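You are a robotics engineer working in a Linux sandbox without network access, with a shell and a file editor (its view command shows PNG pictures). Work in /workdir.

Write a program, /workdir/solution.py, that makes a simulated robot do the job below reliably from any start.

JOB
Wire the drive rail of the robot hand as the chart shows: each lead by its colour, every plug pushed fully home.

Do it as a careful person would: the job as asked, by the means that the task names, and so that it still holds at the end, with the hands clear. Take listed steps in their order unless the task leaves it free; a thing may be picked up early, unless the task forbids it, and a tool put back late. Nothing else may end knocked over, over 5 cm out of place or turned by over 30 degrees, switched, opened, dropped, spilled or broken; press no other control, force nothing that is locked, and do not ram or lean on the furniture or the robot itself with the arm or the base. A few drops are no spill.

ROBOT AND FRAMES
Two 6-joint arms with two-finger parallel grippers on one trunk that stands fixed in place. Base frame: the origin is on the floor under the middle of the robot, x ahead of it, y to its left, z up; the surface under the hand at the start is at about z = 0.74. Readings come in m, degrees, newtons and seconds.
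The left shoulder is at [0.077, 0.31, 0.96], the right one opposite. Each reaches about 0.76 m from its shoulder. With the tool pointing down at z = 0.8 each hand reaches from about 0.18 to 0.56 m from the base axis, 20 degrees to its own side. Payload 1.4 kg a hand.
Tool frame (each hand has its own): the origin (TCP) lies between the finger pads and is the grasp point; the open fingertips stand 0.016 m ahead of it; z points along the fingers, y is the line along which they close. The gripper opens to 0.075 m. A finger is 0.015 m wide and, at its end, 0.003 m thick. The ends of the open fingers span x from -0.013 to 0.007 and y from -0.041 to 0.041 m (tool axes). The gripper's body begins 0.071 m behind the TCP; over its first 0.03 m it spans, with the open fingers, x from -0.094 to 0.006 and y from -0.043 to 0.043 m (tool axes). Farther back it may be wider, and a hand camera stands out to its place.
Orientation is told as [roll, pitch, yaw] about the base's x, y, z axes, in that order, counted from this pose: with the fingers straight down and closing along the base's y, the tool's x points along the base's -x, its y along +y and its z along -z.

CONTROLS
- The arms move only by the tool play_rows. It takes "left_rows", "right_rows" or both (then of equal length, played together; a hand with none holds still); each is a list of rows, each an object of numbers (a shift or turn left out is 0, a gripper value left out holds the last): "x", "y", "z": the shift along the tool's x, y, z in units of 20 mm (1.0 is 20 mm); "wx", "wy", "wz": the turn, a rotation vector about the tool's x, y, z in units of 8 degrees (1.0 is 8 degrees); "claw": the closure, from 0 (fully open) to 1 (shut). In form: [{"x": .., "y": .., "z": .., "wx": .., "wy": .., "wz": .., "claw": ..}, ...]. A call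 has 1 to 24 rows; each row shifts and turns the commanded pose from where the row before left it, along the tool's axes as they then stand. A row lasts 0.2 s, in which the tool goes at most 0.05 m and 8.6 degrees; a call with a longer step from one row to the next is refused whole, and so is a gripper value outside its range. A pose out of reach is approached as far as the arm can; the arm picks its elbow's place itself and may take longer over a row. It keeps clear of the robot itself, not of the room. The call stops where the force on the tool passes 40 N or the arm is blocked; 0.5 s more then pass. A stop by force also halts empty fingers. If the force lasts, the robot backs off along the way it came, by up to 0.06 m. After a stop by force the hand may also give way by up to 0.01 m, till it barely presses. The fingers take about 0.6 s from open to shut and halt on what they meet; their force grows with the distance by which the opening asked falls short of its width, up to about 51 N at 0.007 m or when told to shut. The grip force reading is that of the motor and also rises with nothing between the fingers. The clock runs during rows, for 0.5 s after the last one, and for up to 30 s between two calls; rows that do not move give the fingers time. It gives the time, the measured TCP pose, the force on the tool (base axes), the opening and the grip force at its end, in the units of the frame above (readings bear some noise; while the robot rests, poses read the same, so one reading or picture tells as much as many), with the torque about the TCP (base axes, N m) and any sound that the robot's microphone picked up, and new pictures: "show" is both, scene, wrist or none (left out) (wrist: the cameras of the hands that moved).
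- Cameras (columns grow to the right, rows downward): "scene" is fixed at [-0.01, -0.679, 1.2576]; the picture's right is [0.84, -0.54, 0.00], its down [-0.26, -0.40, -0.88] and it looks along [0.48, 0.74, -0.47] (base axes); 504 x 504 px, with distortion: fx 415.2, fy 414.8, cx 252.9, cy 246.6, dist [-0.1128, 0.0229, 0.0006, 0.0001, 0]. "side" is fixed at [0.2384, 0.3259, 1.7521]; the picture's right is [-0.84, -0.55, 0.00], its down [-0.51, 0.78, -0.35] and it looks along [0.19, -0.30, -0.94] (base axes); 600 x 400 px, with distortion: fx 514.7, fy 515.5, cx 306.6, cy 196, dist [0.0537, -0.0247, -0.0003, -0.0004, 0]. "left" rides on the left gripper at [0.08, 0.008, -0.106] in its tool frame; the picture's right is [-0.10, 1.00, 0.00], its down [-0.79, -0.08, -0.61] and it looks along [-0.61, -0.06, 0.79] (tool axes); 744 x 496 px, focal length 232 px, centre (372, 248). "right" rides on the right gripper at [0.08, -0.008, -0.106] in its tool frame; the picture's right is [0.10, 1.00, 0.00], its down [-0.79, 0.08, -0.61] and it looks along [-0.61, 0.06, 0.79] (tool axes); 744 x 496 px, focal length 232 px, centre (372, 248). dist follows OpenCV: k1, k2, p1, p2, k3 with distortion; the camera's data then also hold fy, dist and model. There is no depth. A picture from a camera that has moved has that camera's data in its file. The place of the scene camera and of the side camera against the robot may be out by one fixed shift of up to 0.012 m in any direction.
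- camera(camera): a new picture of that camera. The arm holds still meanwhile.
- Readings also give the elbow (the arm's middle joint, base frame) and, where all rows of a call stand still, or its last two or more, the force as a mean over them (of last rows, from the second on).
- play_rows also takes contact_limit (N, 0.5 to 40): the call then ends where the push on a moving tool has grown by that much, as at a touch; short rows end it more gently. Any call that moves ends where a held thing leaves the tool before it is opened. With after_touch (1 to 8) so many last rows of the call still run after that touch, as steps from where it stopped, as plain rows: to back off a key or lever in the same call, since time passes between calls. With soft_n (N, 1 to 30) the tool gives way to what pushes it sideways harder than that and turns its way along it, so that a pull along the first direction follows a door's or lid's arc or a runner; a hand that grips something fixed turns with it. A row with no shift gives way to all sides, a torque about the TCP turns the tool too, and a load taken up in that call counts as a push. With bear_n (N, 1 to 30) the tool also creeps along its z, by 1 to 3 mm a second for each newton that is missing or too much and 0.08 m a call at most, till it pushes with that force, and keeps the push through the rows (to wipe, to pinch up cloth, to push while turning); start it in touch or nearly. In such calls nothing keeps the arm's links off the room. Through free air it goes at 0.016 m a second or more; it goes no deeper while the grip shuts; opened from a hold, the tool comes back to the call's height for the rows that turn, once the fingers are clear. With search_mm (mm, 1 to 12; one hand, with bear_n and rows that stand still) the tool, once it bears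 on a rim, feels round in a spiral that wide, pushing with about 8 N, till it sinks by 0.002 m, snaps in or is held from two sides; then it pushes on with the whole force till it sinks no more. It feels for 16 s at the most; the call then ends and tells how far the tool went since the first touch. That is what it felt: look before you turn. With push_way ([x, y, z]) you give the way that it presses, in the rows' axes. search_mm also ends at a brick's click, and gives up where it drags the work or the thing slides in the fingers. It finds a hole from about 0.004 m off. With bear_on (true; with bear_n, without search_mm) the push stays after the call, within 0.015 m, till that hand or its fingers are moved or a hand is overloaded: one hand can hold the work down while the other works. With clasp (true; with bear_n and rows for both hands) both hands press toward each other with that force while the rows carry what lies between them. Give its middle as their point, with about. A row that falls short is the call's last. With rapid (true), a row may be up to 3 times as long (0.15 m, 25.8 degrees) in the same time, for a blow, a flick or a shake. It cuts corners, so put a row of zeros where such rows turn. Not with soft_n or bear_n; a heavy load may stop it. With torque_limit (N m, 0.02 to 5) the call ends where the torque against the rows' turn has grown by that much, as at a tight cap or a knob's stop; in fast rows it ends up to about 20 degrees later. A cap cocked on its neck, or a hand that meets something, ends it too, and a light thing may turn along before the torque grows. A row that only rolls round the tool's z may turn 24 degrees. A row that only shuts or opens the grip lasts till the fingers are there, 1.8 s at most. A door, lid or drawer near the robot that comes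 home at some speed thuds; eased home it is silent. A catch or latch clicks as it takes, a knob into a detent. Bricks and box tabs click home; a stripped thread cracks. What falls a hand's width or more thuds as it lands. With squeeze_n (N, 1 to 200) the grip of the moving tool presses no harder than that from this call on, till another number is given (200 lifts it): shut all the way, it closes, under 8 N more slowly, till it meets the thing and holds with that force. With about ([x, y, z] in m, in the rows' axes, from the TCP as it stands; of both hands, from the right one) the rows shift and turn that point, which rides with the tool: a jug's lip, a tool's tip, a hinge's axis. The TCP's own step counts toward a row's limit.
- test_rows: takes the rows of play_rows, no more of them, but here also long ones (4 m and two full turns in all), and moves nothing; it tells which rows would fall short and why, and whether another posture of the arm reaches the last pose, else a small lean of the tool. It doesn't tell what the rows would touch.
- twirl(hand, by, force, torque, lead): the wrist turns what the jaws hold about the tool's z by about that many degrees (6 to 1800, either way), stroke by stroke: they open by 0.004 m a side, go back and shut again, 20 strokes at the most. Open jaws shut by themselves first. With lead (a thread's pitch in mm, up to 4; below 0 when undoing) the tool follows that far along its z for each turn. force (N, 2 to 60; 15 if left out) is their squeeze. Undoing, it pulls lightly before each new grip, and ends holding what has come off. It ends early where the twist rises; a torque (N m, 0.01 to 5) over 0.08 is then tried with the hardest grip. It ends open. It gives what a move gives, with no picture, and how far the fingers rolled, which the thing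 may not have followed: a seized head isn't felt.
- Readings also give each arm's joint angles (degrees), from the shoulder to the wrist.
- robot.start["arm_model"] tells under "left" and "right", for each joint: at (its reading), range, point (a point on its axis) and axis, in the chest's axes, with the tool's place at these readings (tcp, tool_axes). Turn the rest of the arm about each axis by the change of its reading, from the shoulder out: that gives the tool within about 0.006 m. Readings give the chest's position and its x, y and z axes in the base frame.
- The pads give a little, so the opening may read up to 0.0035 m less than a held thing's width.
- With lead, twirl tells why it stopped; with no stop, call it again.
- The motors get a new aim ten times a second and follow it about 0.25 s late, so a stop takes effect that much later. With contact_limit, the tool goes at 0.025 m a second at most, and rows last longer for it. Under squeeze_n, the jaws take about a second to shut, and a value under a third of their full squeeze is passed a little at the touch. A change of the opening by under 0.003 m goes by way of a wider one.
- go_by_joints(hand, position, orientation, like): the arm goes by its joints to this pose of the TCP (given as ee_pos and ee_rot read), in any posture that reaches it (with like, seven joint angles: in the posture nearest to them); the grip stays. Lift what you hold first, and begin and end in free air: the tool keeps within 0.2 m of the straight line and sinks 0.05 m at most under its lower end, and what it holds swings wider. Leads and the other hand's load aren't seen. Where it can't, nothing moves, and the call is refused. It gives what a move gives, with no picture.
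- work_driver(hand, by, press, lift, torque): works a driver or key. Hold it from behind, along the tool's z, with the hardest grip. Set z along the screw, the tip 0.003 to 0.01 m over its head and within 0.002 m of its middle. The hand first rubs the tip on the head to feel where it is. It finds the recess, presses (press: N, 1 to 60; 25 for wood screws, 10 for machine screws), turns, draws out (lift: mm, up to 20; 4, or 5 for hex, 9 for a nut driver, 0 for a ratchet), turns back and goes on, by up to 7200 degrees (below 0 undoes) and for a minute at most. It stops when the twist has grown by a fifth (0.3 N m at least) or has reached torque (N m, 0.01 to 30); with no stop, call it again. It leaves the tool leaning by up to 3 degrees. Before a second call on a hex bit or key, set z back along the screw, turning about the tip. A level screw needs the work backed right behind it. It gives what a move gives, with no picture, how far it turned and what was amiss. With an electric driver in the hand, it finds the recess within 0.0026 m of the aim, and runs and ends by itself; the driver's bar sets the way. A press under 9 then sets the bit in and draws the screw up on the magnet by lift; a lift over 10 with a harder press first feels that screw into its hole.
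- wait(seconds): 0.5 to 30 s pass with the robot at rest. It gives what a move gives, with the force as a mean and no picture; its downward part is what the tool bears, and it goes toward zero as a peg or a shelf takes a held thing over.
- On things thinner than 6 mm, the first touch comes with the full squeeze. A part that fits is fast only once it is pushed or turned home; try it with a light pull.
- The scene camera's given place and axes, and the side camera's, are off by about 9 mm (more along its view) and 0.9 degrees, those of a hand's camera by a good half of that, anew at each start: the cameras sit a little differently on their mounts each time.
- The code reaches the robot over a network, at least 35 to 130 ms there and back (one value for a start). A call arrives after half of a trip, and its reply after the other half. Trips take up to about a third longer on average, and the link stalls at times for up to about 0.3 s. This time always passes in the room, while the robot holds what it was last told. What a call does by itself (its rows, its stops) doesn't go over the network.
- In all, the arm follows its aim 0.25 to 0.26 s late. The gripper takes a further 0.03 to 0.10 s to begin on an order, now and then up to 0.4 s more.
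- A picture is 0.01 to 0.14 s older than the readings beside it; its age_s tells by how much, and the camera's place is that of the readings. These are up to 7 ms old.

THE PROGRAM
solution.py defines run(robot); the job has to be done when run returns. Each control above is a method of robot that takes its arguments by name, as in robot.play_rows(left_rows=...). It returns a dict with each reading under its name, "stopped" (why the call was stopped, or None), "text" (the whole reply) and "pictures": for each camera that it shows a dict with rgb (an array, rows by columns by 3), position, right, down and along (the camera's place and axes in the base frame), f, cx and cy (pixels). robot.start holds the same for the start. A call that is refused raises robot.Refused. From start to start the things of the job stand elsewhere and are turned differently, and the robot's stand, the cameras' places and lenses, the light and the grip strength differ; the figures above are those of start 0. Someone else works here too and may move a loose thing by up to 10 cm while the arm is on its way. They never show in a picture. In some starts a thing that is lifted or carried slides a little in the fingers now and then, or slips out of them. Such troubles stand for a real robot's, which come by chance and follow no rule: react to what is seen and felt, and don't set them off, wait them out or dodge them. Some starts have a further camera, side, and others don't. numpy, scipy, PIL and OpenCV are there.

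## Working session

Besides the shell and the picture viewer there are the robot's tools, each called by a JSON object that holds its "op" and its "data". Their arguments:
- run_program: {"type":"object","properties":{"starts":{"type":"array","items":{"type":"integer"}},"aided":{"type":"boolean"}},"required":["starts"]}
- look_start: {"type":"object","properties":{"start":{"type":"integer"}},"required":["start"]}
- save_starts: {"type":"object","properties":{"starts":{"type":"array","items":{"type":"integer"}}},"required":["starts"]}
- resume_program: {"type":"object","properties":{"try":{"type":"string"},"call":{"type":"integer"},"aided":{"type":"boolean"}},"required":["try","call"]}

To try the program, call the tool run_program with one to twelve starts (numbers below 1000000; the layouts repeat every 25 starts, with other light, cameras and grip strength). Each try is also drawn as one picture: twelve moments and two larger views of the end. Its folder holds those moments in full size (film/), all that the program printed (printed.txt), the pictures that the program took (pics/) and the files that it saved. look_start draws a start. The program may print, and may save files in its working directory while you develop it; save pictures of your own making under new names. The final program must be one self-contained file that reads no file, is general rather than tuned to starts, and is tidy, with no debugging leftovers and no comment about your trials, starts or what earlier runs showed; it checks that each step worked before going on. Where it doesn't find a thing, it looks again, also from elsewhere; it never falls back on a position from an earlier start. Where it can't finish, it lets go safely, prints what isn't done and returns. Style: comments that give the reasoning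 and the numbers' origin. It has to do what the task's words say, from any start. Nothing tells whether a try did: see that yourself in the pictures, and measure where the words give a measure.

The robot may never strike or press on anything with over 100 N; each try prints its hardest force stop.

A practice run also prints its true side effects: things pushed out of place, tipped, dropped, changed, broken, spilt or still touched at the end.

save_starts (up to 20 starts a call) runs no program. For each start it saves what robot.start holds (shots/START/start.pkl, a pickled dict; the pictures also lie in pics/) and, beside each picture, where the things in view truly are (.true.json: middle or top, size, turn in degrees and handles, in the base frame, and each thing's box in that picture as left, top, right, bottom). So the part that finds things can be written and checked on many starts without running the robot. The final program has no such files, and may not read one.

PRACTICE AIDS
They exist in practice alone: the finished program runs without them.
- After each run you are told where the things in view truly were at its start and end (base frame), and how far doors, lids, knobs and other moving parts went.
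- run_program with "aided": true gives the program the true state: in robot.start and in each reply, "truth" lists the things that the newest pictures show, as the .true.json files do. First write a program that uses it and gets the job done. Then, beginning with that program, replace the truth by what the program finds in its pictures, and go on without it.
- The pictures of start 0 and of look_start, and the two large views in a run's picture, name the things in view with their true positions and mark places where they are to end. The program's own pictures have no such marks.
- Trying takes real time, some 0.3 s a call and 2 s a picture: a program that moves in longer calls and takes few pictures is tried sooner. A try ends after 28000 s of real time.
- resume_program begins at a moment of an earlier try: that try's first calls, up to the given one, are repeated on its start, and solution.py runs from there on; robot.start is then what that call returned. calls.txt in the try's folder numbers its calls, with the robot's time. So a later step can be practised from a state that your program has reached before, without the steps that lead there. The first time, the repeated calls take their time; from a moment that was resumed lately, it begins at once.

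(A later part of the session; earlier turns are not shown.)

View /workdir/v/a.png

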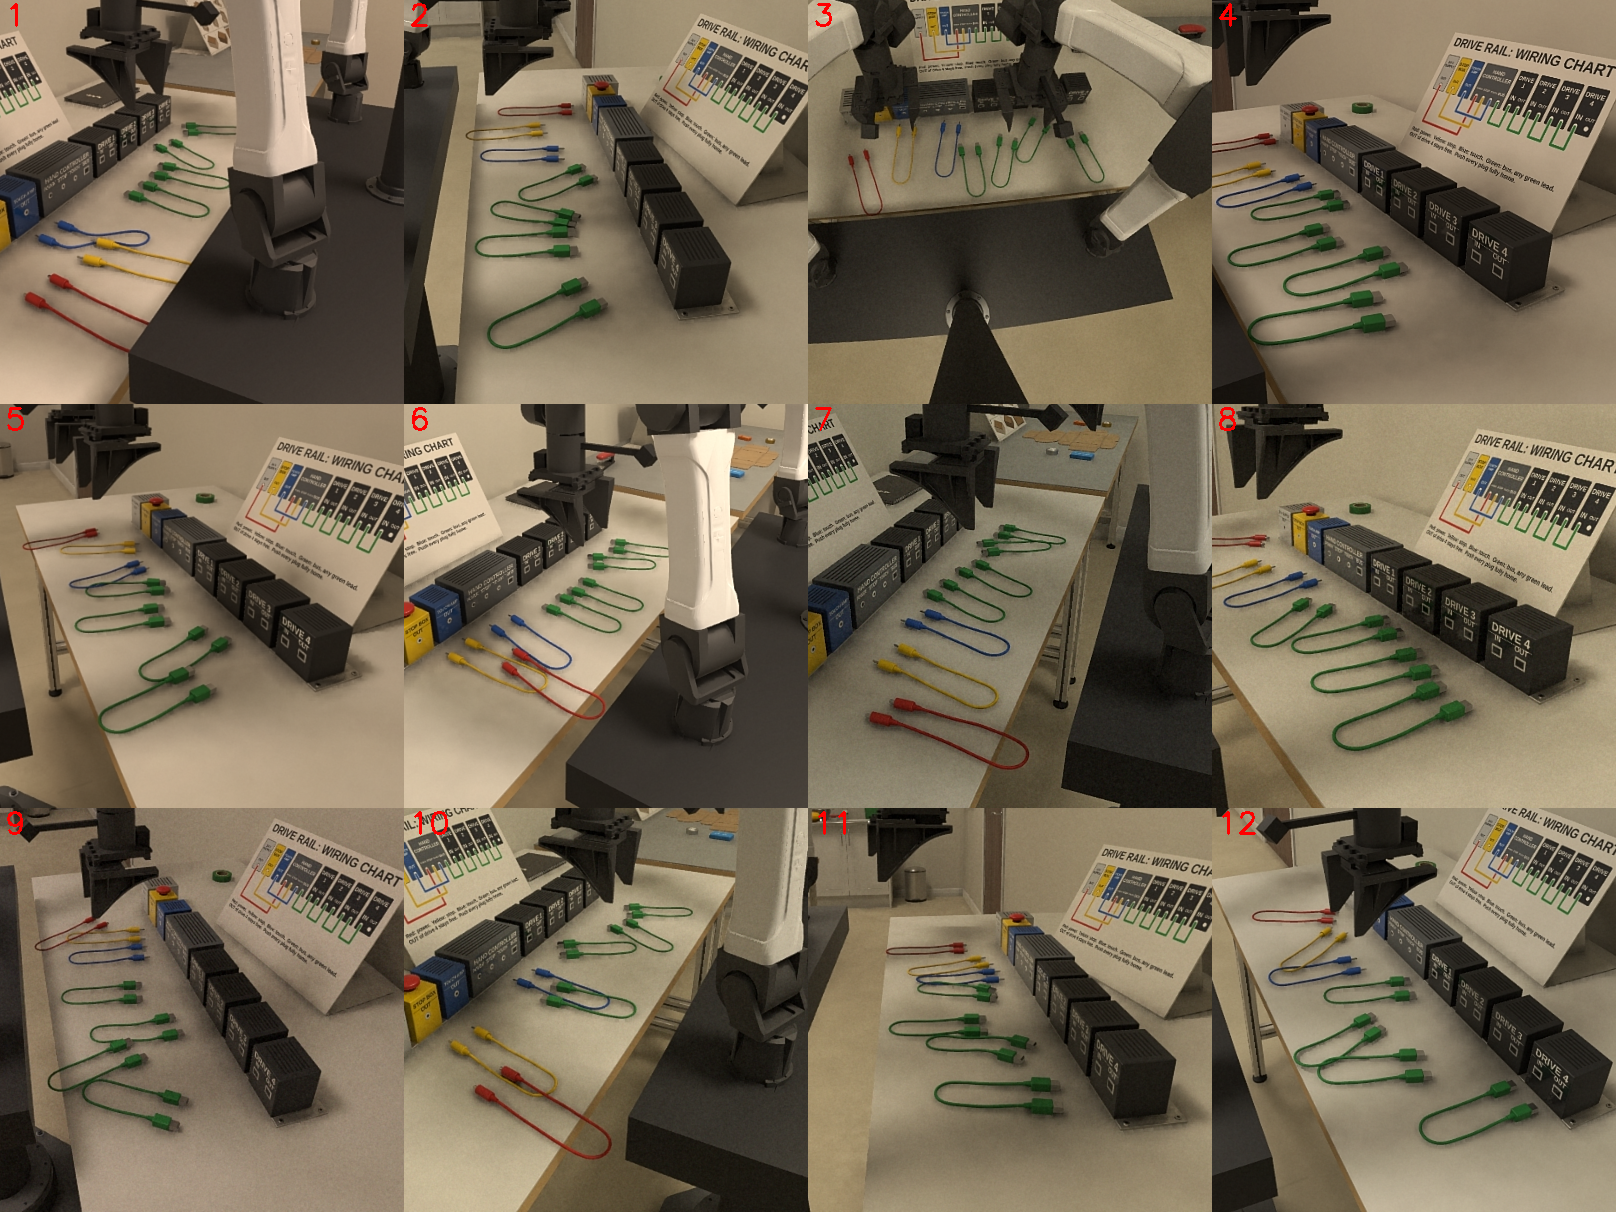

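View /workdir/v/b.png

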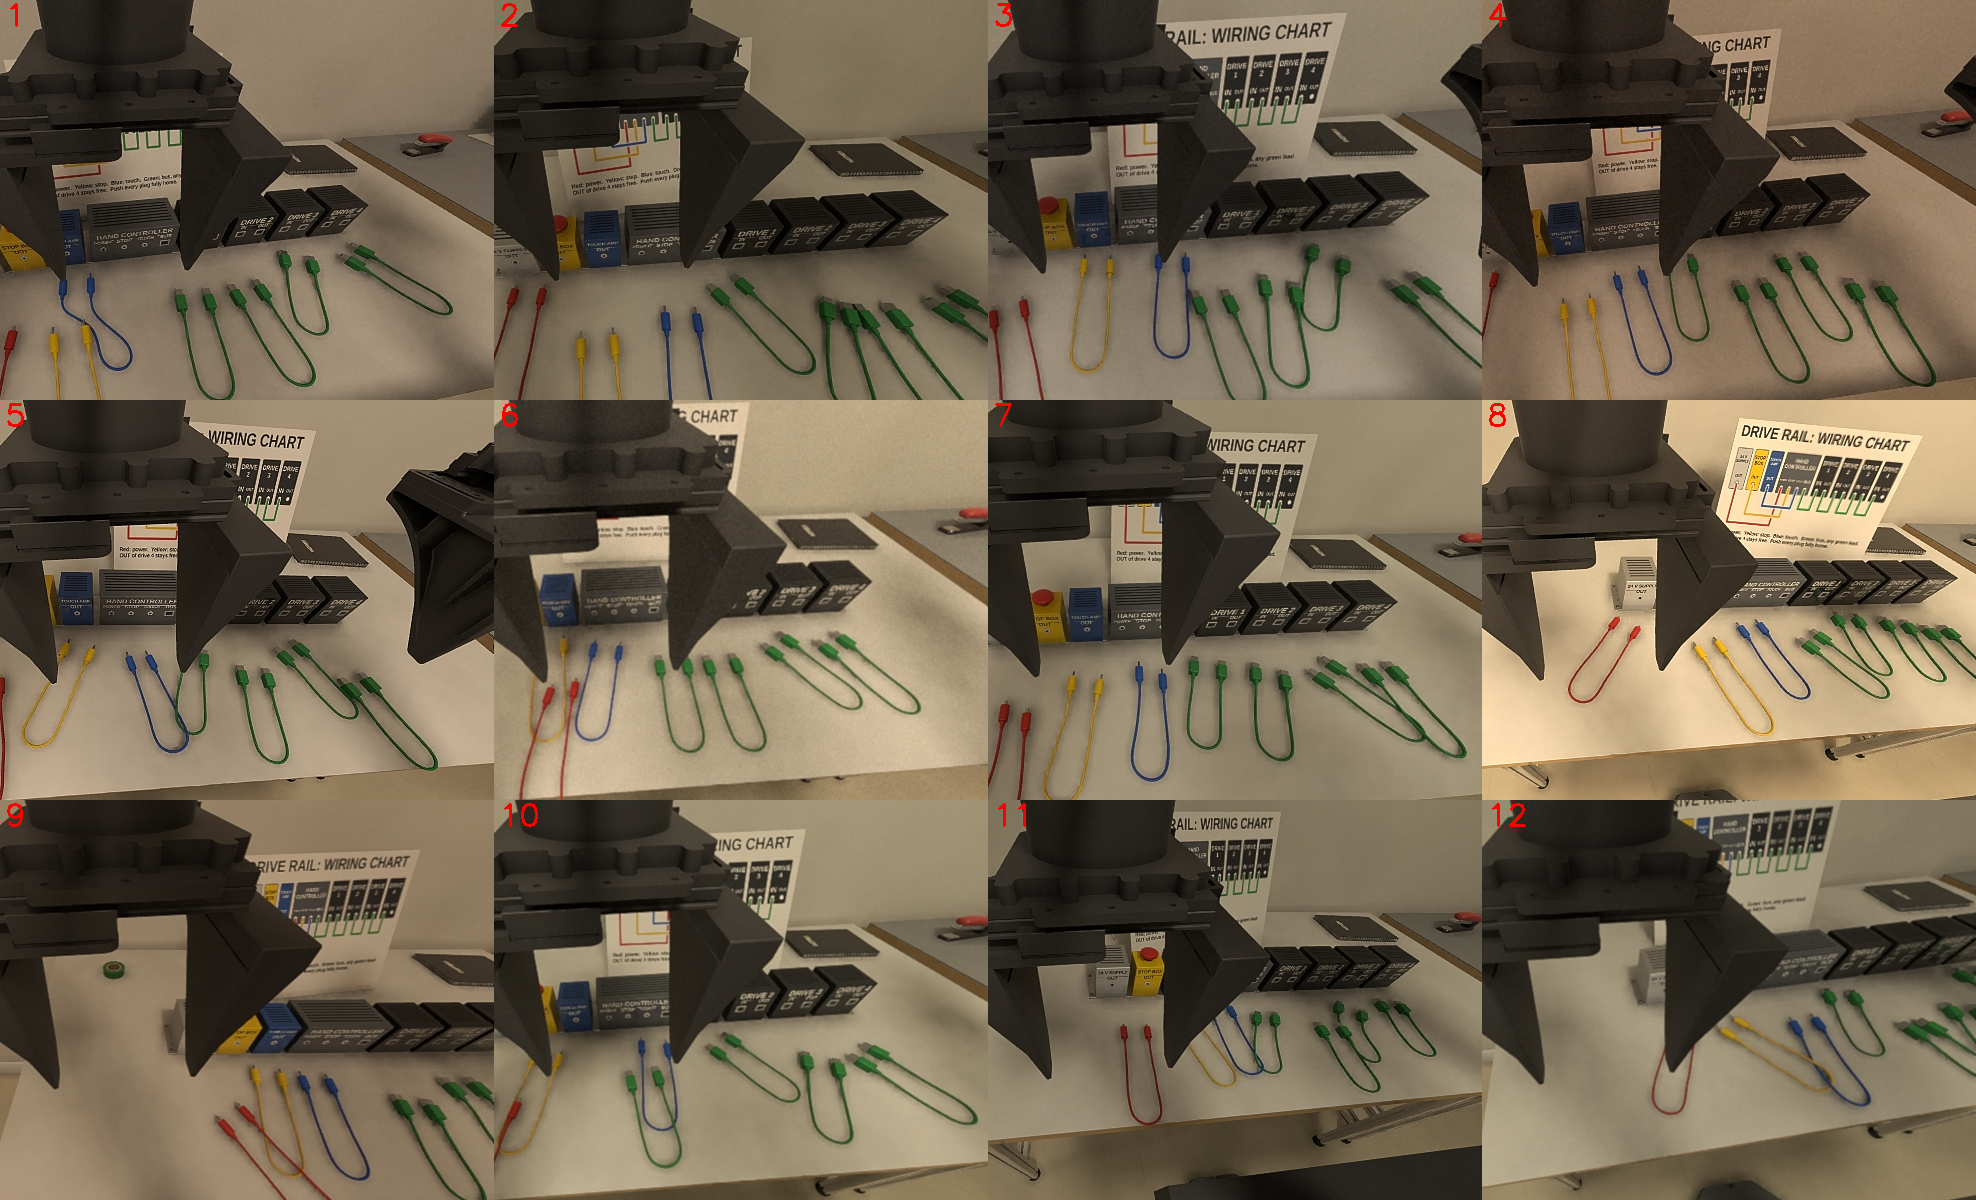

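```bash
cd /workdir && python3 -c "
import cv2,numpy as np
ims=[]
for s in range(13,25):
    im=cv2.imread(f'shots/{s}/pics/000_right.png')[::-1,::-1][100:440,60:620].copy()
    cv2.putText(im,str(s),(5,25),0,1,(0,0,255),2)
    ims.append(im)
cv2.imwrite('v/b.png',np.vstack([np.hstack(ims[i:i+3]) for i in range(0,12,3)]))
"
cat > truth_stats.py <<'E'
import json,glob,pickle,numpy as np
names=set()
for s in range(25):
    th={}
    for f in glob.glob(f'shots/{s}/pics/*.true.json'):
        for t in json.load(open(f))['things']:
            names.add(t['name']); th[(t['name'],tuple(t['centre']))]=t
    st=pickle.load(open(f'shots/{s}/start.pkl','rb'))
    pl=[t for t in th.values() if 'plug' in t['name']]
    pl.sort(key=lambda t:-t['centre'][1])
    print(s,list(st['pictures']),np.round(st['pictures']['scene']['position'],2),st['left_ee_pos'],st['right_ee_pos'],st['chest position'])
    print('   ',' '.join(f"{t['name'][0]}({t['centre'][0]*1000:.0f},{t['centre'][1]*1000:.0f},{t['centre'][2]*1000:.0f}|{t['yaw']+90:.0f}{'' if t['tilt']==90 else '/'+str(t['tilt'])})" for t in pl))
print(names)
E
python3 truth_stats.py
```

```text
0 ['scene', 'right', 'left', 'side'] [-0.01 -0.68  1.26] [0.2698, 0.4475, 0.9922] [0.2942, -0.1607, 1.0188] [-0.0001, -0.0001, 0.96]
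    r(406,292,747|-10) r(393,241,748|-11/88) y(495,236,747|-10) y(486,188,747|-10) b(481,148,747|11) b(490,101,747|11) g(493,-57,747|12) g(424,-61,747|3) g(503,-104,747|12) g(427,-109,747|3)
1 ['scene', 'right', 'left', 'side'] [0.   0.71 1.18] [0.3105, 0.1226, 0.9933] [0.2588, -0.4606, 0.9916] [0.0001, 0.0001, 0.9601]
    r(371,319,747|-6) r(367,272,747|-6) y(354,208,747|7) b(448,196,747|-3) y(359,161,747|7) b(445,148,747|-3) g(388,2,747|-6) g(383,-45,747|-6) g(383,-96,747|4) g(387,-144,747|4)
2 ['scene', 'right', 'left', 'side'] [ 0.27 -0.77  1.22] [0.3284, 0.2191, 0.9933] [0.2644, -0.0677, 0.9931] [-0.0001, -0.0, 0.9598]
    r(447,391,747|-5) r(443,343,747|-5) y(356,275,747|1) y(357,227,747|1) b(386,146,747|-7) b(380,98,747|-7) g(420,49,747|28) g(435,3,747|27) g(381,-107,747|-31) g(368,-133,747|-22)
3 ['scene', 'right', 'left', 'side'] [ 0.03 -0.01  1.46] [0.3142, 0.1112, 0.9932] [0.2953, -0.1584, 0.9932] [-0.0001, -0.0001, 0.96]
    r(367,300,747|17) r(381,254,747|17) y(454,157,747|-7) y(448,109,747|-7) b(453,20,747|-13) b(442,-27,747|-13) g(365,-28,747|4) g(363,-78,747|4) g(386,-145,747|-16) g(368,-187,747|-20)
4 ['scene', 'right', 'left', 'side'] [ 0.08 -0.71  1.13] [0.2844, 0.177, 1.0217] [0.2556, -0.0976, 1.0143] [-0.0001, 0.0, 0.96]
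    r(456,429,747|-3) r(453,381,747|-3) y(374,248,747|5) y(378,201,747|5) b(418,149,747|5) b(422,101,747|6) g(441,48,747|-7) g(436,1,747|-7) g(368,-62,747|-2) g(366,-110,747|-2)
5 ['scene', 'right', 'left', 'side'] [ 0.16 -0.8   1.16] [0.3067, 0.1317, 0.9937] [0.3109, -0.1243, 0.9932] [0.0002, 0.0001, 0.9601]
    r(417,333,747|11) r(413,305,747|12) y(485,207,747|-17) y(471,161,747|-22) b(453,87,747|13) b(455,49,747|17) g(460,-17,747|-22/89) g(455,-52,747|-15) g(417,-114,747|-9) g(410,-161,747|-9)
6 ['scene', 'right', 'left', 'side'] [-0.03  0.71  1.27] [0.303, 0.1399, 0.9932] [0.277, -0.4391, 0.9919] [-0.0, -0.0, 0.96]
    y(491,279,747|1) r(394,248,748|-13/88) y(496,230,747|4) r(403,207,747|-8) b(483,174,747|-12) b(474,127,747|-12) g(437,58,747|-1) g(436,10,747|-1) g(431,-29,747|1) g(432,-77,747|1)
7 ['scene', 'right', 'left', 'side'] [0.12 0.81 1.21] [0.3299, 0.2162, 0.9936] [0.2738, -0.4434, 0.9924] [-0.0, -0.0, 0.96]
    r(404,365,747|3) r(389,329,747|3) y(452,263,747|-7) y(443,216,747|-13) b(466,145,747|-7) b(448,106,747|-8) g(472,44,747|-19) g(461,-3,747|-22) g(452,-62,747|-23) g(433,-106,747|-23)
8 ['scene', 'right', 'left', 'side'] [ 0.09 -0.76  1.12] [0.2611, 0.4568, 0.9917] [0.3016, -0.1432, 0.9933] [0.0001, 0.0001, 0.9599]
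    r(506,391,747|-35) r(478,352,747|-35) y(425,232,747|13) y(436,185,747|13) b(474,119,747|8) b(481,71,747|8) g(425,-6,747|28) g(448,-48,747|28) g(496,-123,747|-9) g(489,-170,747|-9)
9 ['scene', 'right', 'left', 'side'] [ 0.21 -0.8   1.29] [0.2788, 0.4366, 1.0251] [0.2965, -0.1526, 0.9932] [0.0, -0.0001, 0.96]
    r(341,263,747|29) r(365,221,747|28/89) y(441,176,747|-12) y(431,129,747|-11) b(426,91,747|-9) b(419,43,747|-9) g(374,-58,747|-12) g(364,-105,747|-12) g(407,-180,747|1) g(408,-228,747|1)
10 ['scene', 'right', 'left', 'side'] [0.05 0.77 1.23] [0.2873, 0.1692, 0.9931] [0.2734, -0.4422, 0.9918] [-0.0001, 0.0, 0.9599]
    r(386,379,747|-10) r(376,331,747|-12/88) y(481,316,747|-12) y(471,269,747|-12) g(413,138,747|5) b(492,109,747|-5) g(419,90,747|5/88) b(481,61,747|-2) g(464,-31,747|35) g(491,-70,747|35)
11 ['scene', 'right', 'left', 'side'] [ 0.31 -0.73  1.11] [0.2229, 0.4981, 0.9916] [0.2725, -0.0301, 1.0144] [-0.0001, 0.0, 0.96]
    r(438,421,747|-4) r(434,374,747|-4) y(468,309,747|13) y(479,262,747|13) b(484,220,747|0) b(483,171,747|0) g(457,124,748|-31/87) g(451,84,747|-25) g(414,-6,747|-7) g(409,-54,747|-7)
12 ['scene', 'right', 'left', 'side'] [ 0.12 -0.77  1.26] [0.2767, 0.4376, 0.9897] [0.3286, -0.2189, 0.9935] [0.0001, -0.0, 0.96]
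    r(486,282,747|-28) r(463,239,747|-28) y(443,188,747|34) y(465,152,747|35) b(436,58,747|-8) b(437,12,747|-5) g(497,-54,747|-16) g(483,-100,747|-16) g(389,-138,747|15) g(389,-177,747|20)
13 ['scene', 'right', 'left', 'side'] [ 0.1  -0.77  1.14] [0.2624, 0.4573, 1.0268] [0.2914, -0.1626, 0.9932] [-0.0001, -0.0002, 0.96]
    r(341,303,747|246) r(370,268,748|205/95) y(415,214,747|-30) y(391,173,747|-28) b(451,113,747|-6) b(446,65,747|-6) g(362,26,747|-15) g(350,-20,747|-15) g(393,-113,747|1) g(394,-161,747|2)
14 ['scene', 'right', 'left', 'side'] [0.19 0.75 1.17] [0.3076, 0.1334, 0.9932] [0.2458, -0.4785, 0.9932] [0.0001, -0.0, 0.96]
    r(499,281,747|-26) r(478,238,747|-26) y(462,154,747|-4) y(459,106,747|-4) b(464,57,747|22) b(491,14,747|24) g(441,-44,747|-22/89) g(419,-86,747|-22) g(452,-136,747|6) g(456,-184,747|6)
15 ['scene', 'right', 'left', 'side'] [0.21 0.87 1.2 ] [0.3303, 0.2185, 0.9934] [0.3141, -0.1147, 0.9933] [-0.0001, -0.0001, 0.9599]
    r(409,400,747|-29) r(386,358,747|-29) y(388,300,747|28) y(410,257,747|28) b(432,125,747|19) g(356,90,747|29) b(447,79,747|19) g(379,48,747|29) g(421,-61,747|10) g(430,-108,747|10)
16 ['scene', 'right', 'left', 'side'] [0.08 0.78 1.28] [0.3318, 0.2768, 0.9931] [0.2895, -0.4181, 0.9915] [-0.0001, 0.0001, 0.96]
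    r(487,439,747|1) r(488,391,747|1) y(430,326,747|-8) y(423,279,747|-8) b(445,219,747|30) b(481,180,747|32) g(468,83,747|-36/89) g(436,53,747|-29/89) g(496,-16,747|-8) g(489,-64,747|-8)
17 ['scene', 'right', 'left', 'side'] [0.2  1.05 1.4 ] [0.2662, 0.0611, 0.9932] [0.2423, -0.484, 0.9921] [-0.0001, 0.0001, 0.96]
    r(484,335,747|-8) r(478,287,747|-8) y(457,221,747|-8) y(451,174,747|-8) b(469,46,747|3) b(472,-2,747|3) g(486,-43,747|10) g(494,-90,747|10) g(396,-154,747|15) g(408,-200,747|15)
18 ['scene', 'right', 'left', 'side'] [ 0.15 -1.24  1.2 ] [0.292, 0.4107, 0.9911] [0.332, -0.2134, 0.9933] [0.0001, 0.0001, 0.9602]
    r(420,246,747|-16) r(406,200,747|-16) y(419,109,747|9) y(426,61,747|9) b(461,9,747|6) b(466,-39,747|6) g(454,-107,747|-23) g(435,-151,747|-23) g(405,-194,747|3) g(408,-242,747|3)
19 ['scene', 'right', 'left', 'side'] [ 0.08 -0.84  1.17] [0.2653, 0.063, 0.9934] [0.3052, -0.1353, 0.9934] [0.0, 0.0001, 0.96]
    r(371,266,748|21/87) r(384,221,747|24/88) y(471,218,747|-14) y(460,172,747|-14) b(477,27,747|32) b(489,-16,747|34) g(475,-76,747|2) g(486,-116,747|7) g(416,-145,747|20) g(432,-190,747|20)
20 ['scene', 'right', 'left', 'side'] [ 0.06 -0.73  1.16] [0.2949, 0.1587, 0.993] [0.3109, -0.1241, 0.9934] [0.0001, -0.0, 0.96]
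    r(446,419,747|-21) r(429,375,747|-21) y(498,282,747|2) y(500,234,747|2) b(433,182,748|182/93) b(417,134,747|140) g(453,54,747|-32) g(427,13,747|-33) g(475,-61,747|-31) g(450,-102,747|-31)
21 ['scene', 'right', 'left', 'side'] [ 0.18 -0.88  1.2 ] [0.2695, 0.0503, 0.9931] [0.2821, -0.1788, 1.0284] [0.0001, 0.0002, 0.96]
    r(447,264,747|-29) r(424,222,747|-29) y(412,172,747|18) y(426,126,747|18) b(385,62,747|-12/89) b(379,27,747|-11) g(449,-40,747|-13) g(439,-87,747|-13) g(368,-123,747|-2) g(366,-171,747|-2)
22 ['scene', 'right', 'left', 'side'] [0.2  1.21 1.36] [0.3278, 0.2219, 0.9934] [0.2606, -0.0826, 0.9931] [-0.0002, -0.0001, 0.9601]
    r(439,416,747|-23) r(420,372,747|-23) y(442,273,747|5) y(447,225,747|5) b(430,154,747|-23) b(411,110,747|-23) g(341,87,747|22) g(359,42,747|19) g(437,-20,747|-21) g(420,-65,747|-21)
23 ['scene', 'right', 'left', 'side'] [ 0.02 -0.82  1.21] [0.2965, 0.4001, 0.9916] [0.3203, -0.2307, 0.9934] [-0.0002, -0.0001, 0.96]
    r(407,260,747|-17) r(393,214,747|-17) y(405,112,747|-10) y(397,65,747|-10) b(420,-40,747|15) b(432,-86,747|15) g(361,-93,747|12) g(370,-141,747|11) g(362,-214,747|-5) g(357,-262,747|-5)
24 ['scene', 'right', 'left', 'side'] [-0.05 -0.75  1.25] [0.3054, 0.1373, 0.9932] [0.2931, -0.1597, 1.0289] [0.0001, 0.0001, 0.9597]
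    r(359,307,747|-2) r(357,259,747|-4/88) y(451,250,747|-16) y(437,204,747|-16) b(422,124,747|-17) b(407,78,747|-17) g(410,-17,747|33) g(434,-58,747|31) g(459,-120,748|-35) g(460,-155,750|80/79)
{'blue plug', 'yellow lead', 'red plug', 'blue lead', 'red lead', 'yellow plug', 'green plug', 'green lead'}
```

View /workdir/v/b.png

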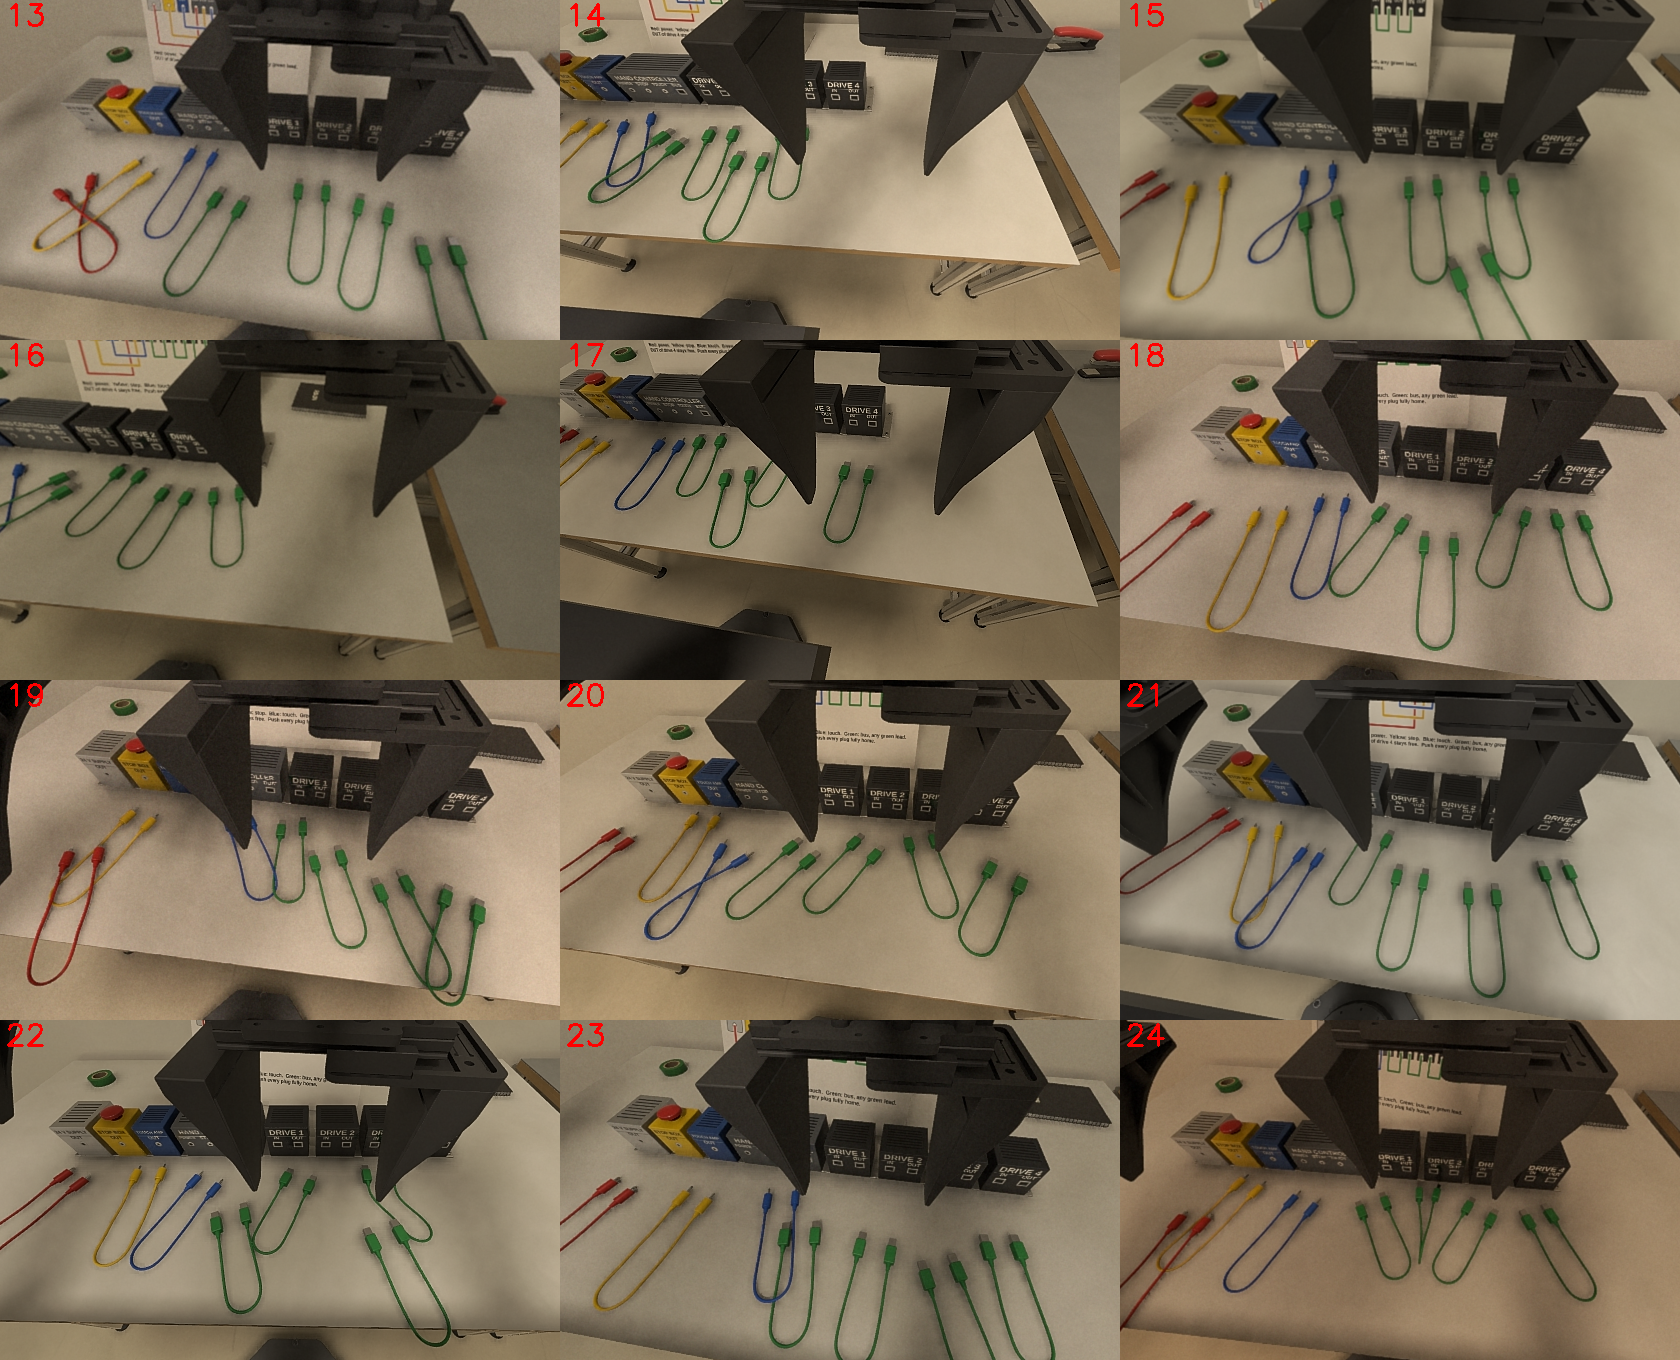

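```bash
cd /workdir && cat > explib.py <<'E'
import numpy as np, pickle, os, time
from scipy.spatial.transform import Rotation as Rot
R0=np.diag([-1.,1,-1])
def rpy(r,p,y): return Rot.from_euler('xyz',[r,p,y],degrees=True).as_matrix()@R0
class Arm:
    def __init__(s,robot,side,log):
        s.robot=robot; s.side=side; s.log=log; s.take(robot.start); s.cp=s.p.copy(); s.cR=s.R.copy()
    def take(s,r):
        s.r=r; s.p=np.array(r[s.side+'_ee_pos']); s.R=rpy(*r[s.side+'_ee_rot'])
    def rows(s,p,R,step=0.03,turn=6,n=None):
        d=p-s.cp; w=Rot.from_matrix(s.cR.T@R).as_rotvec()
        n=n or int(max(1,np.ceil(np.linalg.norm(d)/step),np.ceil(np.degrees(np.linalg.norm(w))/turn)))
        out=[]; Rc=s.cR
        for i in range(n):
            t=Rc.T@d/n/0.02; ww=np.degrees(w)/n/8
            out.append(dict(x=float(t[0]),y=float(t[1]),z=float(t[2]),wx=float(ww[0]),wy=float(ww[1]),wz=float(ww[2])))
            Rc=Rc@Rot.from_rotvec(w/n).as_matrix()
        return out
    def go(s,p,R=None,claw=None,step=0.03,hold=0,**kw):
        p=np.array(p,float); R=s.cR if R is None else R
        rows=s.rows(p,R,step)+[{} for _ in range(hold)]
        if claw is not None: rows[0]['claw']=claw
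        while rows:
            r=s.robot.play_rows(**{s.side+'_rows':rows[:24]},**kw); rows=rows[24:]
        s.cp=p; s.cR=R; s.take(r)
        s.log.append(('go',s.side,p.copy(),R.copy(),{k:v for k,v in r.items() if k!='pictures'}))
        print(f"t={r['time_s']:.1f} {s.side} cmd {np.round(p*1000,1)} err {np.round((s.p-p)*1000,1)} rerr {np.round(np.degrees(Rot.from_matrix(s.R@R.T).as_rotvec()),1)} F {r[s.side+'_ft_force']} w {r[s.side+'_grip_width']} g {r[s.side+'_grasp_force']} {r['stopped'] or ''}")
        return r
    def pic(s,cam=None):
        r=s.robot.camera(camera=cam or s.side)
        s.log.append(('pic',cam or s.side,r))
        return r
E
cat > exp1.py <<'E'
def run(robot):
    t0=time.time()
    print(os.getcwd(), os.listdir('.'), [a for a in dir(robot) if not a.startswith('_')])
    log=[('start',robot.start)]
    L=Arm(robot,'left',log); Rr=Arm(robot,'right',log)
    for A,ys in ((L,(0.3,0.2,0.1,0.02)),(Rr,(-0.05,-0.15,-0.25,-0.35))):
        home=(A.p.copy(),A.R.copy())
        for y in ys:
            r=A.go([0.40,y,0.90],rpy(0,-25,0)); r=A.pic()
            r=A.go([0.49,y,0.80],rpy(0,-30,0)); r=A.pic()
        print(r['text'], list(r))
        A.go([0.40,y,0.90],rpy(0,-25,0))
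        A.go(*home)
    print('real',time.time()-t0)
    pickle.dump(log,open('log.pkl','wb'))
E
cat explib.py exp1.py > solution.py
```

```text
(no output)
```

{"op": "run_program", "data": {"starts": [0], "aided": true}}

```text
start 0: the program ran to its end; ended at 39 s after 36 calls; force stops 0; side effects: none; picture: runs/003_start0/film.png
truly, at the start (base frame, m): red lead middle [0.295, 0.286, 0.743]; red plug middle [0.406, 0.292, 0.747], turned -100.0 degrees; red plug middle [0.393, 0.241, 0.748], turned -101.0 degrees; yellow lead middle [0.391, 0.23, 0.743]; yellow plug middle [0.495, 0.236, 0.747], turned -100.0 degrees; yellow plug middle [0.486, 0.188, 0.747], turned -100.0 degrees; blue lead middle [0.391, 0.107, 0.743]; blue plug middle [0.481, 0.148, 0.747], turned -79.0 degrees; blue plug middle [0.49, 0.101, 0.747], turned -79.0 degrees; green lead middle [0.34, -0.09, 0.743]; green plug middle [0.424, -0.061, 0.747], turned -87.0 degrees; green plug middle [0.427, -0.109, 0.747], turned -87.0 degrees; green lead middle [0.441, -0.128, 0.743]; green plug middle [0.493, -0.057, 0.747], turned -78.0 degrees; green plug middle [0.503, -0.104, 0.747], turned -78.0 degrees; green lead middle [0.38, -0.27, 0.743]
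truly, at the end (base frame, m): red lead middle [0.295, 0.286, 0.743]; red plug middle [0.406, 0.292, 0.747], turned -100.0 degrees; red plug middle [0.393, 0.241, 0.748], turned -101.0 degrees; yellow lead middle [0.391, 0.23, 0.743]; yellow plug middle [0.495, 0.236, 0.747], turned -100.0 degrees; yellow plug middle [0.486, 0.188, 0.747], turned -100.0 degrees; blue lead middle [0.391, 0.107, 0.743]; blue plug middle [0.481, 0.148, 0.747], turned -79.0 degrees; blue plug middle [0.49, 0.101, 0.747], turned -79.0 degrees; green lead middle [0.34, -0.09, 0.743]; green plug middle [0.424, -0.061, 0.747], turned -87.0 degrees; green plug middle [0.427, -0.109, 0.747], turned -87.0 degrees; green lead middle [0.441, -0.128, 0.743]; green plug middle [0.493, -0.057, 0.747], turned -78.0 degrees; green plug middle [0.503, -0.104, 0.747], turned -78.0 degrees; green lead middle [0.38, -0.27, 0.743]
/workdir/runs/003_start0 ['.link', 'solution.py', 'printed.txt', 'pics'] ['Refused', 'start']
t=2.2 left cmd [400. 300. 900.] err [-0.6 -1.   1.9] rerr [-0.  -0.1 -0.1] F [0.0, 1.1, 2.0] w 0.075 g 0.0 
t=3.9 left cmd [490. 300. 800.] err [-2.2  0.5  0.3] rerr [ 0.1  0.1 -0.1] F [-5.9, 0.2, 1.2] w 0.075 g 0.2 
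t=5.9 left cmd [400. 200. 900.] err [-0.7  0.2 -1.7] rerr [-0.1 -0.3 -0.4] F [-0.8, 0.7, -1.7] w 0.075 g 0.1 
t=7.5 left cmd [490. 200. 800.] err [-0.2  0.8  1.2] rerr [-0.   0.2  0.4] F [-4.8, 0.9, 1.3] w 0.075 g 0.2 
t=9.4 left cmd [400. 100. 900.] err [ 0.  -1.1 -0.8] rerr [-0.1 -0.3 -0. ] F [5.0, -3.6, -1.0] w 0.075 g 0.0 
t=11.1 left cmd [490. 100. 800.] err [-0.5 -1.2 -0.3] rerr [-0.2  0.2  0.5] F [-6.7, 3.6, 1.0] w 0.075 g 0.0 
t=13.0 left cmd [400.  20. 900.] err [ 0.3  0.2 -2.2] rerr [-0.1  0.1 -0. ] F [-0.4, 0.3, -2.9] w 0.075 g 0.1 
t=14.7 left cmd [490.  20. 800.] err [ 0.8 -0.6  1.5] rerr [-0.2  0.2  0.1] F [-1.5, 1.5, 2.0] w 0.075 g 0.0 
taken ['stopped', 'text', 'taken', 'truth', 'pictures']
t=16.4 left cmd [400.  20. 900.] err [ 1.7 -0.2 -1.9] rerr [-0.  -0.5 -0.1] F [4.7, -3.9, 0.7] w 0.075 g 0.1 
t=20.1 left cmd [269.8 447.5 992.2] err [-1.5 -0.6 -1.5] rerr [-0.1 -0.7  0.5] F [-3.0, -2.7, -2.3] w 0.075 g 0.0 
t=22.1 right cmd [400. -50. 900.] err [-0.9  0.5  0.9] rerr [-0.1  0.4  0.3] F [-0.8, -1.0, 0.6] w 0.075 g 0.0 
t=24.0 right cmd [490. -50. 800.] err [0.1 1.4 0.6] rerr [ 0.1  0.1 -0.4] F [-2.5, -1.6, 2.1] w 0.075 g 0.0 
t=25.9 right cmd [ 400. -150.  900.] err [ 1.9  0.1 -1. ] rerr [-0.  -0.4 -0.4] F [1.6, 2.1, 0.4] w 0.075 g 0.1 
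t=27.5 right cmd [ 490. -150.  800.] err [-0.8  0.9 -0.4] rerr [-0.1  0.4 -0.2] F [-5.4, -2.2, 1.2] w 0.075 g 0.0 
t=29.4 right cmd [ 400. -250.  900.] err [ 3.5 -0.6 -1.1] rerr [-0.  -0.4 -0.1] F [5.5, 0.1, -0.2] w 0.075 g 0.1 
t=31.1 right cmd [ 490. -250.  800.] err [0.7 0.2 1.6] rerr [ 0.2  0.2 -0.4] F [-6.7, -0.8, 1.2] w 0.075 g 0.0 
t=33.0 right cmd [ 400. -350.  900.] err [ 2.5 -1.  -2.6] rerr [-0.1 -0.2 -0.2] F [-0.6, 0.3, -3.0] w 0.075 g 0.0 
t=34.8 right cmd [ 490. -350.  800.] err [1.9 1.4 0.2] rerr [0.1 0.  0.1] F [-6.3, 1.2, 1.5] w 0.075 g 0.1 
taken ['stopped', 'text', 'taken', 'truth', 'pictures']
t=36.5 right cmd [ 400. -350.  900.] err [ 1.5 -0.2 -1. ] rerr [ 0.   0.1 -0.2] F [0.5, 0.8, -4.1] w 0.075 g 0.0 
t=38.9 right cmd [ 294.2 -160.7 1018.8] err [-1.6 -2.6 -1.5] rerr [-0.1 -0.3  0.5] F [-2.6, -2.2, -2.6] w 0.075 g 0.2 
real 50.222524881362915
```

```bash
cd /workdir && ls runs/003_start0 runs/003_start0/pics | head -60; head -5 runs/003_start0/calls.txt | cut -c1-400; python3 -c "
import pickle,cv2,numpy as np
log=pickle.load(open('runs/003_start0/log.pkl','rb'))
P=[l for l in log if l[0]=='pic']
print(P[0][2]['taken'],[t['name'] for t in P[-1][2]['truth']] if isinstance(P[-1][2]['truth'],list) else P[-1][2]['truth'])
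ims=[p[2]['pictures'][p[1]]['rgb'][::-1,::-1,::-1] for p in P]
cv2.imwrite('v/a.png',np.vstack([np.hstack([ims[i],ims[i+1]]) for i in (2,4,10)]))
print([l for l in log if l[0]=='go'][0][4])
"
```

```text
runs/003_start0:
calls.txt
film
film.png
log.pkl
pics
printed.txt
solution.py

runs/003_start0/pics:
000_left.json
000_left.png
000_right.json
000_right.png
000_scene.json
000_scene.png
000_side.json
000_side.png
002_left.json
002_left.png
004_left.json
004_left.png
007_left.json
007_left.png
009_left.json
009_left.png
011_left.json
011_left.png
014_left.json
014_left.png
016_left.json
016_left.png
018_left.json
018_left.png
024_right.json
024_right.png
026_right.json
026_right.png
028_right.json
028_right.png
031_right.json
031_right.png
033_right.json
033_right.png
035_right.json
035_right.png
038_right.json
038_right.png
040_right.json
040_right.png
1 2.2 s play_rows
2 2.3 s camera
3 3.9 s play_rows
4 4.0 s camera
5 5.9 s play_rows
 ['red lead', 'red plug', 'red plug', 'yellow lead', 'yellow plug', 'yellow plug', 'blue lead', 'blue plug', 'blue plug', 'green lead', 'green plug', 'green plug', 'green lead', 'green plug', 'green plug', 'green lead']
{'stopped': None, 'text': "time_s: 2.2\nleft_ee_pos: [0.3994, 0.299, 0.9019]\nleft_ee_rot: [0.0, -25.1, -0.1]\nleft_ft_force: [0.0, 1.1, 2.0]\nleft_ft_torque: [0.01, 0.05, -0.04]\nleft_grip_width: 0.075\nleft_grasp_force: 0.0\nleft_joint angles: [0.2, 4.3, 0.0, 119.2, 31.4, 90.0, 0.1]\nleft_elbow: [0.1, 0.3, 1.2231]\nright_ee_pos: [0.2942, -0.1607, 1.0188]\nright_ee_rot: [0.0, -0.4, 0.3]\nright_ft_force: [0.4, 0.2, 0.1]\nright_ft_torque: [-0.03, -0.03, -0.01]\nright_grip_width: 0.075\nright_grasp_force: 0.1\nright_joint angles: [26.7, 8.8, 0.0, 86.1, 84.7, 90.2, 26.4]\nright_elbow: [0.1139, -0.2732, 1.2209]\nleft joints allow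 a turn about the tool's z of: [120.0, -120.0]\nchest position: [-0.0001, -0.0001, 0.96]\nchest axes: [[1.0, 0.0, 0.0], [0.0, 1.0, 0.0], [0.0, 0.0, 1.0]]", 'time_s': 2.2, 'left_ee_pos': [0.3994, 0.299, 0.9019], 'left_ee_rot': [0.0, -25.1, -0.1], 'left_ft_force': [0.0, 1.1, 2.0], 'left_ft_torque': [0.01, 0.05, -0.04], 'left_grip_width': 0.075, 'left_grasp_force': 0.0, 'left_joint angles': [0.2, 4.3, 0.0, 119.2, 31.4, 90.0, 0.1], 'left_elbow': [0.1, 0.3, 1.2231], 'right_ee_pos': [0.2942, -0.1607, 1.0188], 'right_ee_rot': [0.0, -0.4, 0.3], 'right_ft_force': [0.4, 0.2, 0.1], 'right_ft_torque': [-0.03, -0.03, -0.01], 'right_grip_width': 0.075, 'right_grasp_force': 0.1, 'right_joint angles': [26.7, 8.8, 0.0, 86.1, 84.7, 90.2, 26.4], 'right_elbow': [0.1139, -0.2732, 1.2209], "left joints allow a turn about the tool's z of": [120.0, -120.0], 'chest position': [-0.0001, -0.0001, 0.96], 'chest axes': [[1.0, 0.0, 0.0], [0.0, 1.0, 0.0], [0.0, 0.0, 1.0]], 'truth': [{'name': 'red lead', 'centre': [0.295, 0.286, 0.743], 'corners': [[0.225, 0.281, 0.74], [0.373, 0.245, 0.748], [0.385, 0.296, 0.747], [0.231, 0.315, 0.741]], 'top_z': 0.748}, {'name': 'red plug', 'centre': [0.406, 0.292, 0.747], 'size': [0.014, 0.014, 0.046], 'yaw': -100.0, 'tilt': 90, 'foot_top_z': [0.74, 0.754]}, {'name': 'red plug', 'centre': [0.393, 0.241, 0.748], 'size': [0.014, 0.014, 0.046], 'yaw': -101.0, 'tilt': 88, 'foot_top_z': [0.739, 0.756]}, {'name': 'yellow lead', 'centre': [0.391, 0.23, 0.743], 'corners': [[0.327, 0.226, 0.742], [0.464, 0.193, 0.747], [0.472, 0.24, 0.747], [0.336, 0.26, 0.742]], 'top_z': 0.747}, {'name': 'yellow plug', 'centre': [0.495, 0.236, 0.747], 'size': [0.014, 0.014, 0.05], 'yaw': -100.0, 'tilt': 90, 'foot_top_z': [0.74, 0.754]}, {'name': 'yellow plug', 'centre': [0.486, 0.188, 0.747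], 'size': [0.014, 0.014, 0.05], 'yaw': -100.0, 'tilt': 90, 'foot_top_z': [0.74, 0.754]}, {'name': 'blue lead', 'centre': [0.391, 0.107, 0.743], 'corners': [[0.331, 0.112, 0.742], [0.341, 0.078, 0.742], [0.467, 0.097, 0.747], [0.458, 0.144, 0.747]], 'top_z': 0.747}, {'name': 'blue plug', 'centre': [0.481, 0.148, 0.747], 'size': [0.014, 0.014, 0.05], 'yaw': -79.0, 'tilt': 90, 'foot_top_z': [0.74, 0.754]}, {'name': 'blue plug', 'centre': [0.49, 0.101, 0.747], 'size': [0.014, 0.014, 0.05], 'yaw': -79.0, 'tilt': 90, 'foot_top_z': [0.74, 0.754]}, {'name': 'green lead', 'centre': [0.34, -0.09, 0.743], 'corners': [[0.293, -0.075, 0.742], [0.295, -0.11, 0.742], [0.404, -0.111, 0.747], [0.401, -0.063, 0.747]], 'top_z': 0.747}, {'name': 'green plug', 'centre': [0.424, -0.061, 0.747], 'size': [0.016, 0.014, 0.049], 'yaw': -87.0, 'tilt': 90, 'foot_top_z': [0.74, 0.754]}, {'name': 'green plug', 'centre': [0.427, -0.109, 0.747], 'size': [0.016, 0.014, 0.049], 'yaw': -87.0, 'tilt': 90, 'foot_top_z': [0.74, 0.754]}, {'name': 'green lead', 'centre': [0.441, -0.128, 0.743], 'corners': [[0.403, -0.163, 0.742], [0.424, -0.178, 0.742], [0.471, -0.061, 0.747], [0.467, -0.062, 0.747]], 'top_z': 0.747}, {'name': 'green plug', 'centre': [0.493, -0.057, 0.747], 'size': [0.016, 0.014, 0.049], 'yaw': -78.0, 'tilt': 90, 'foot_top_z': [0.74, 0.754]}, {'name': 'green plug', 'centre': [0.503, -0.104, 0.747], 'size': [0.016, 0.014, 0.049], 'yaw': -78.0, 'tilt': 90, 'foot_top_z': [0.74, 0.754]}, {'name': 'green lead', 'centre': [0.38, -0.27, 0.743], 'corners': [[0.333, -0.285, 0.742], [0.441, -0.298, 0.747], [0.444, -0.25, 0.747], [0.335, -0.25, 0.742]], 'top_z': 0.747}]}
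```

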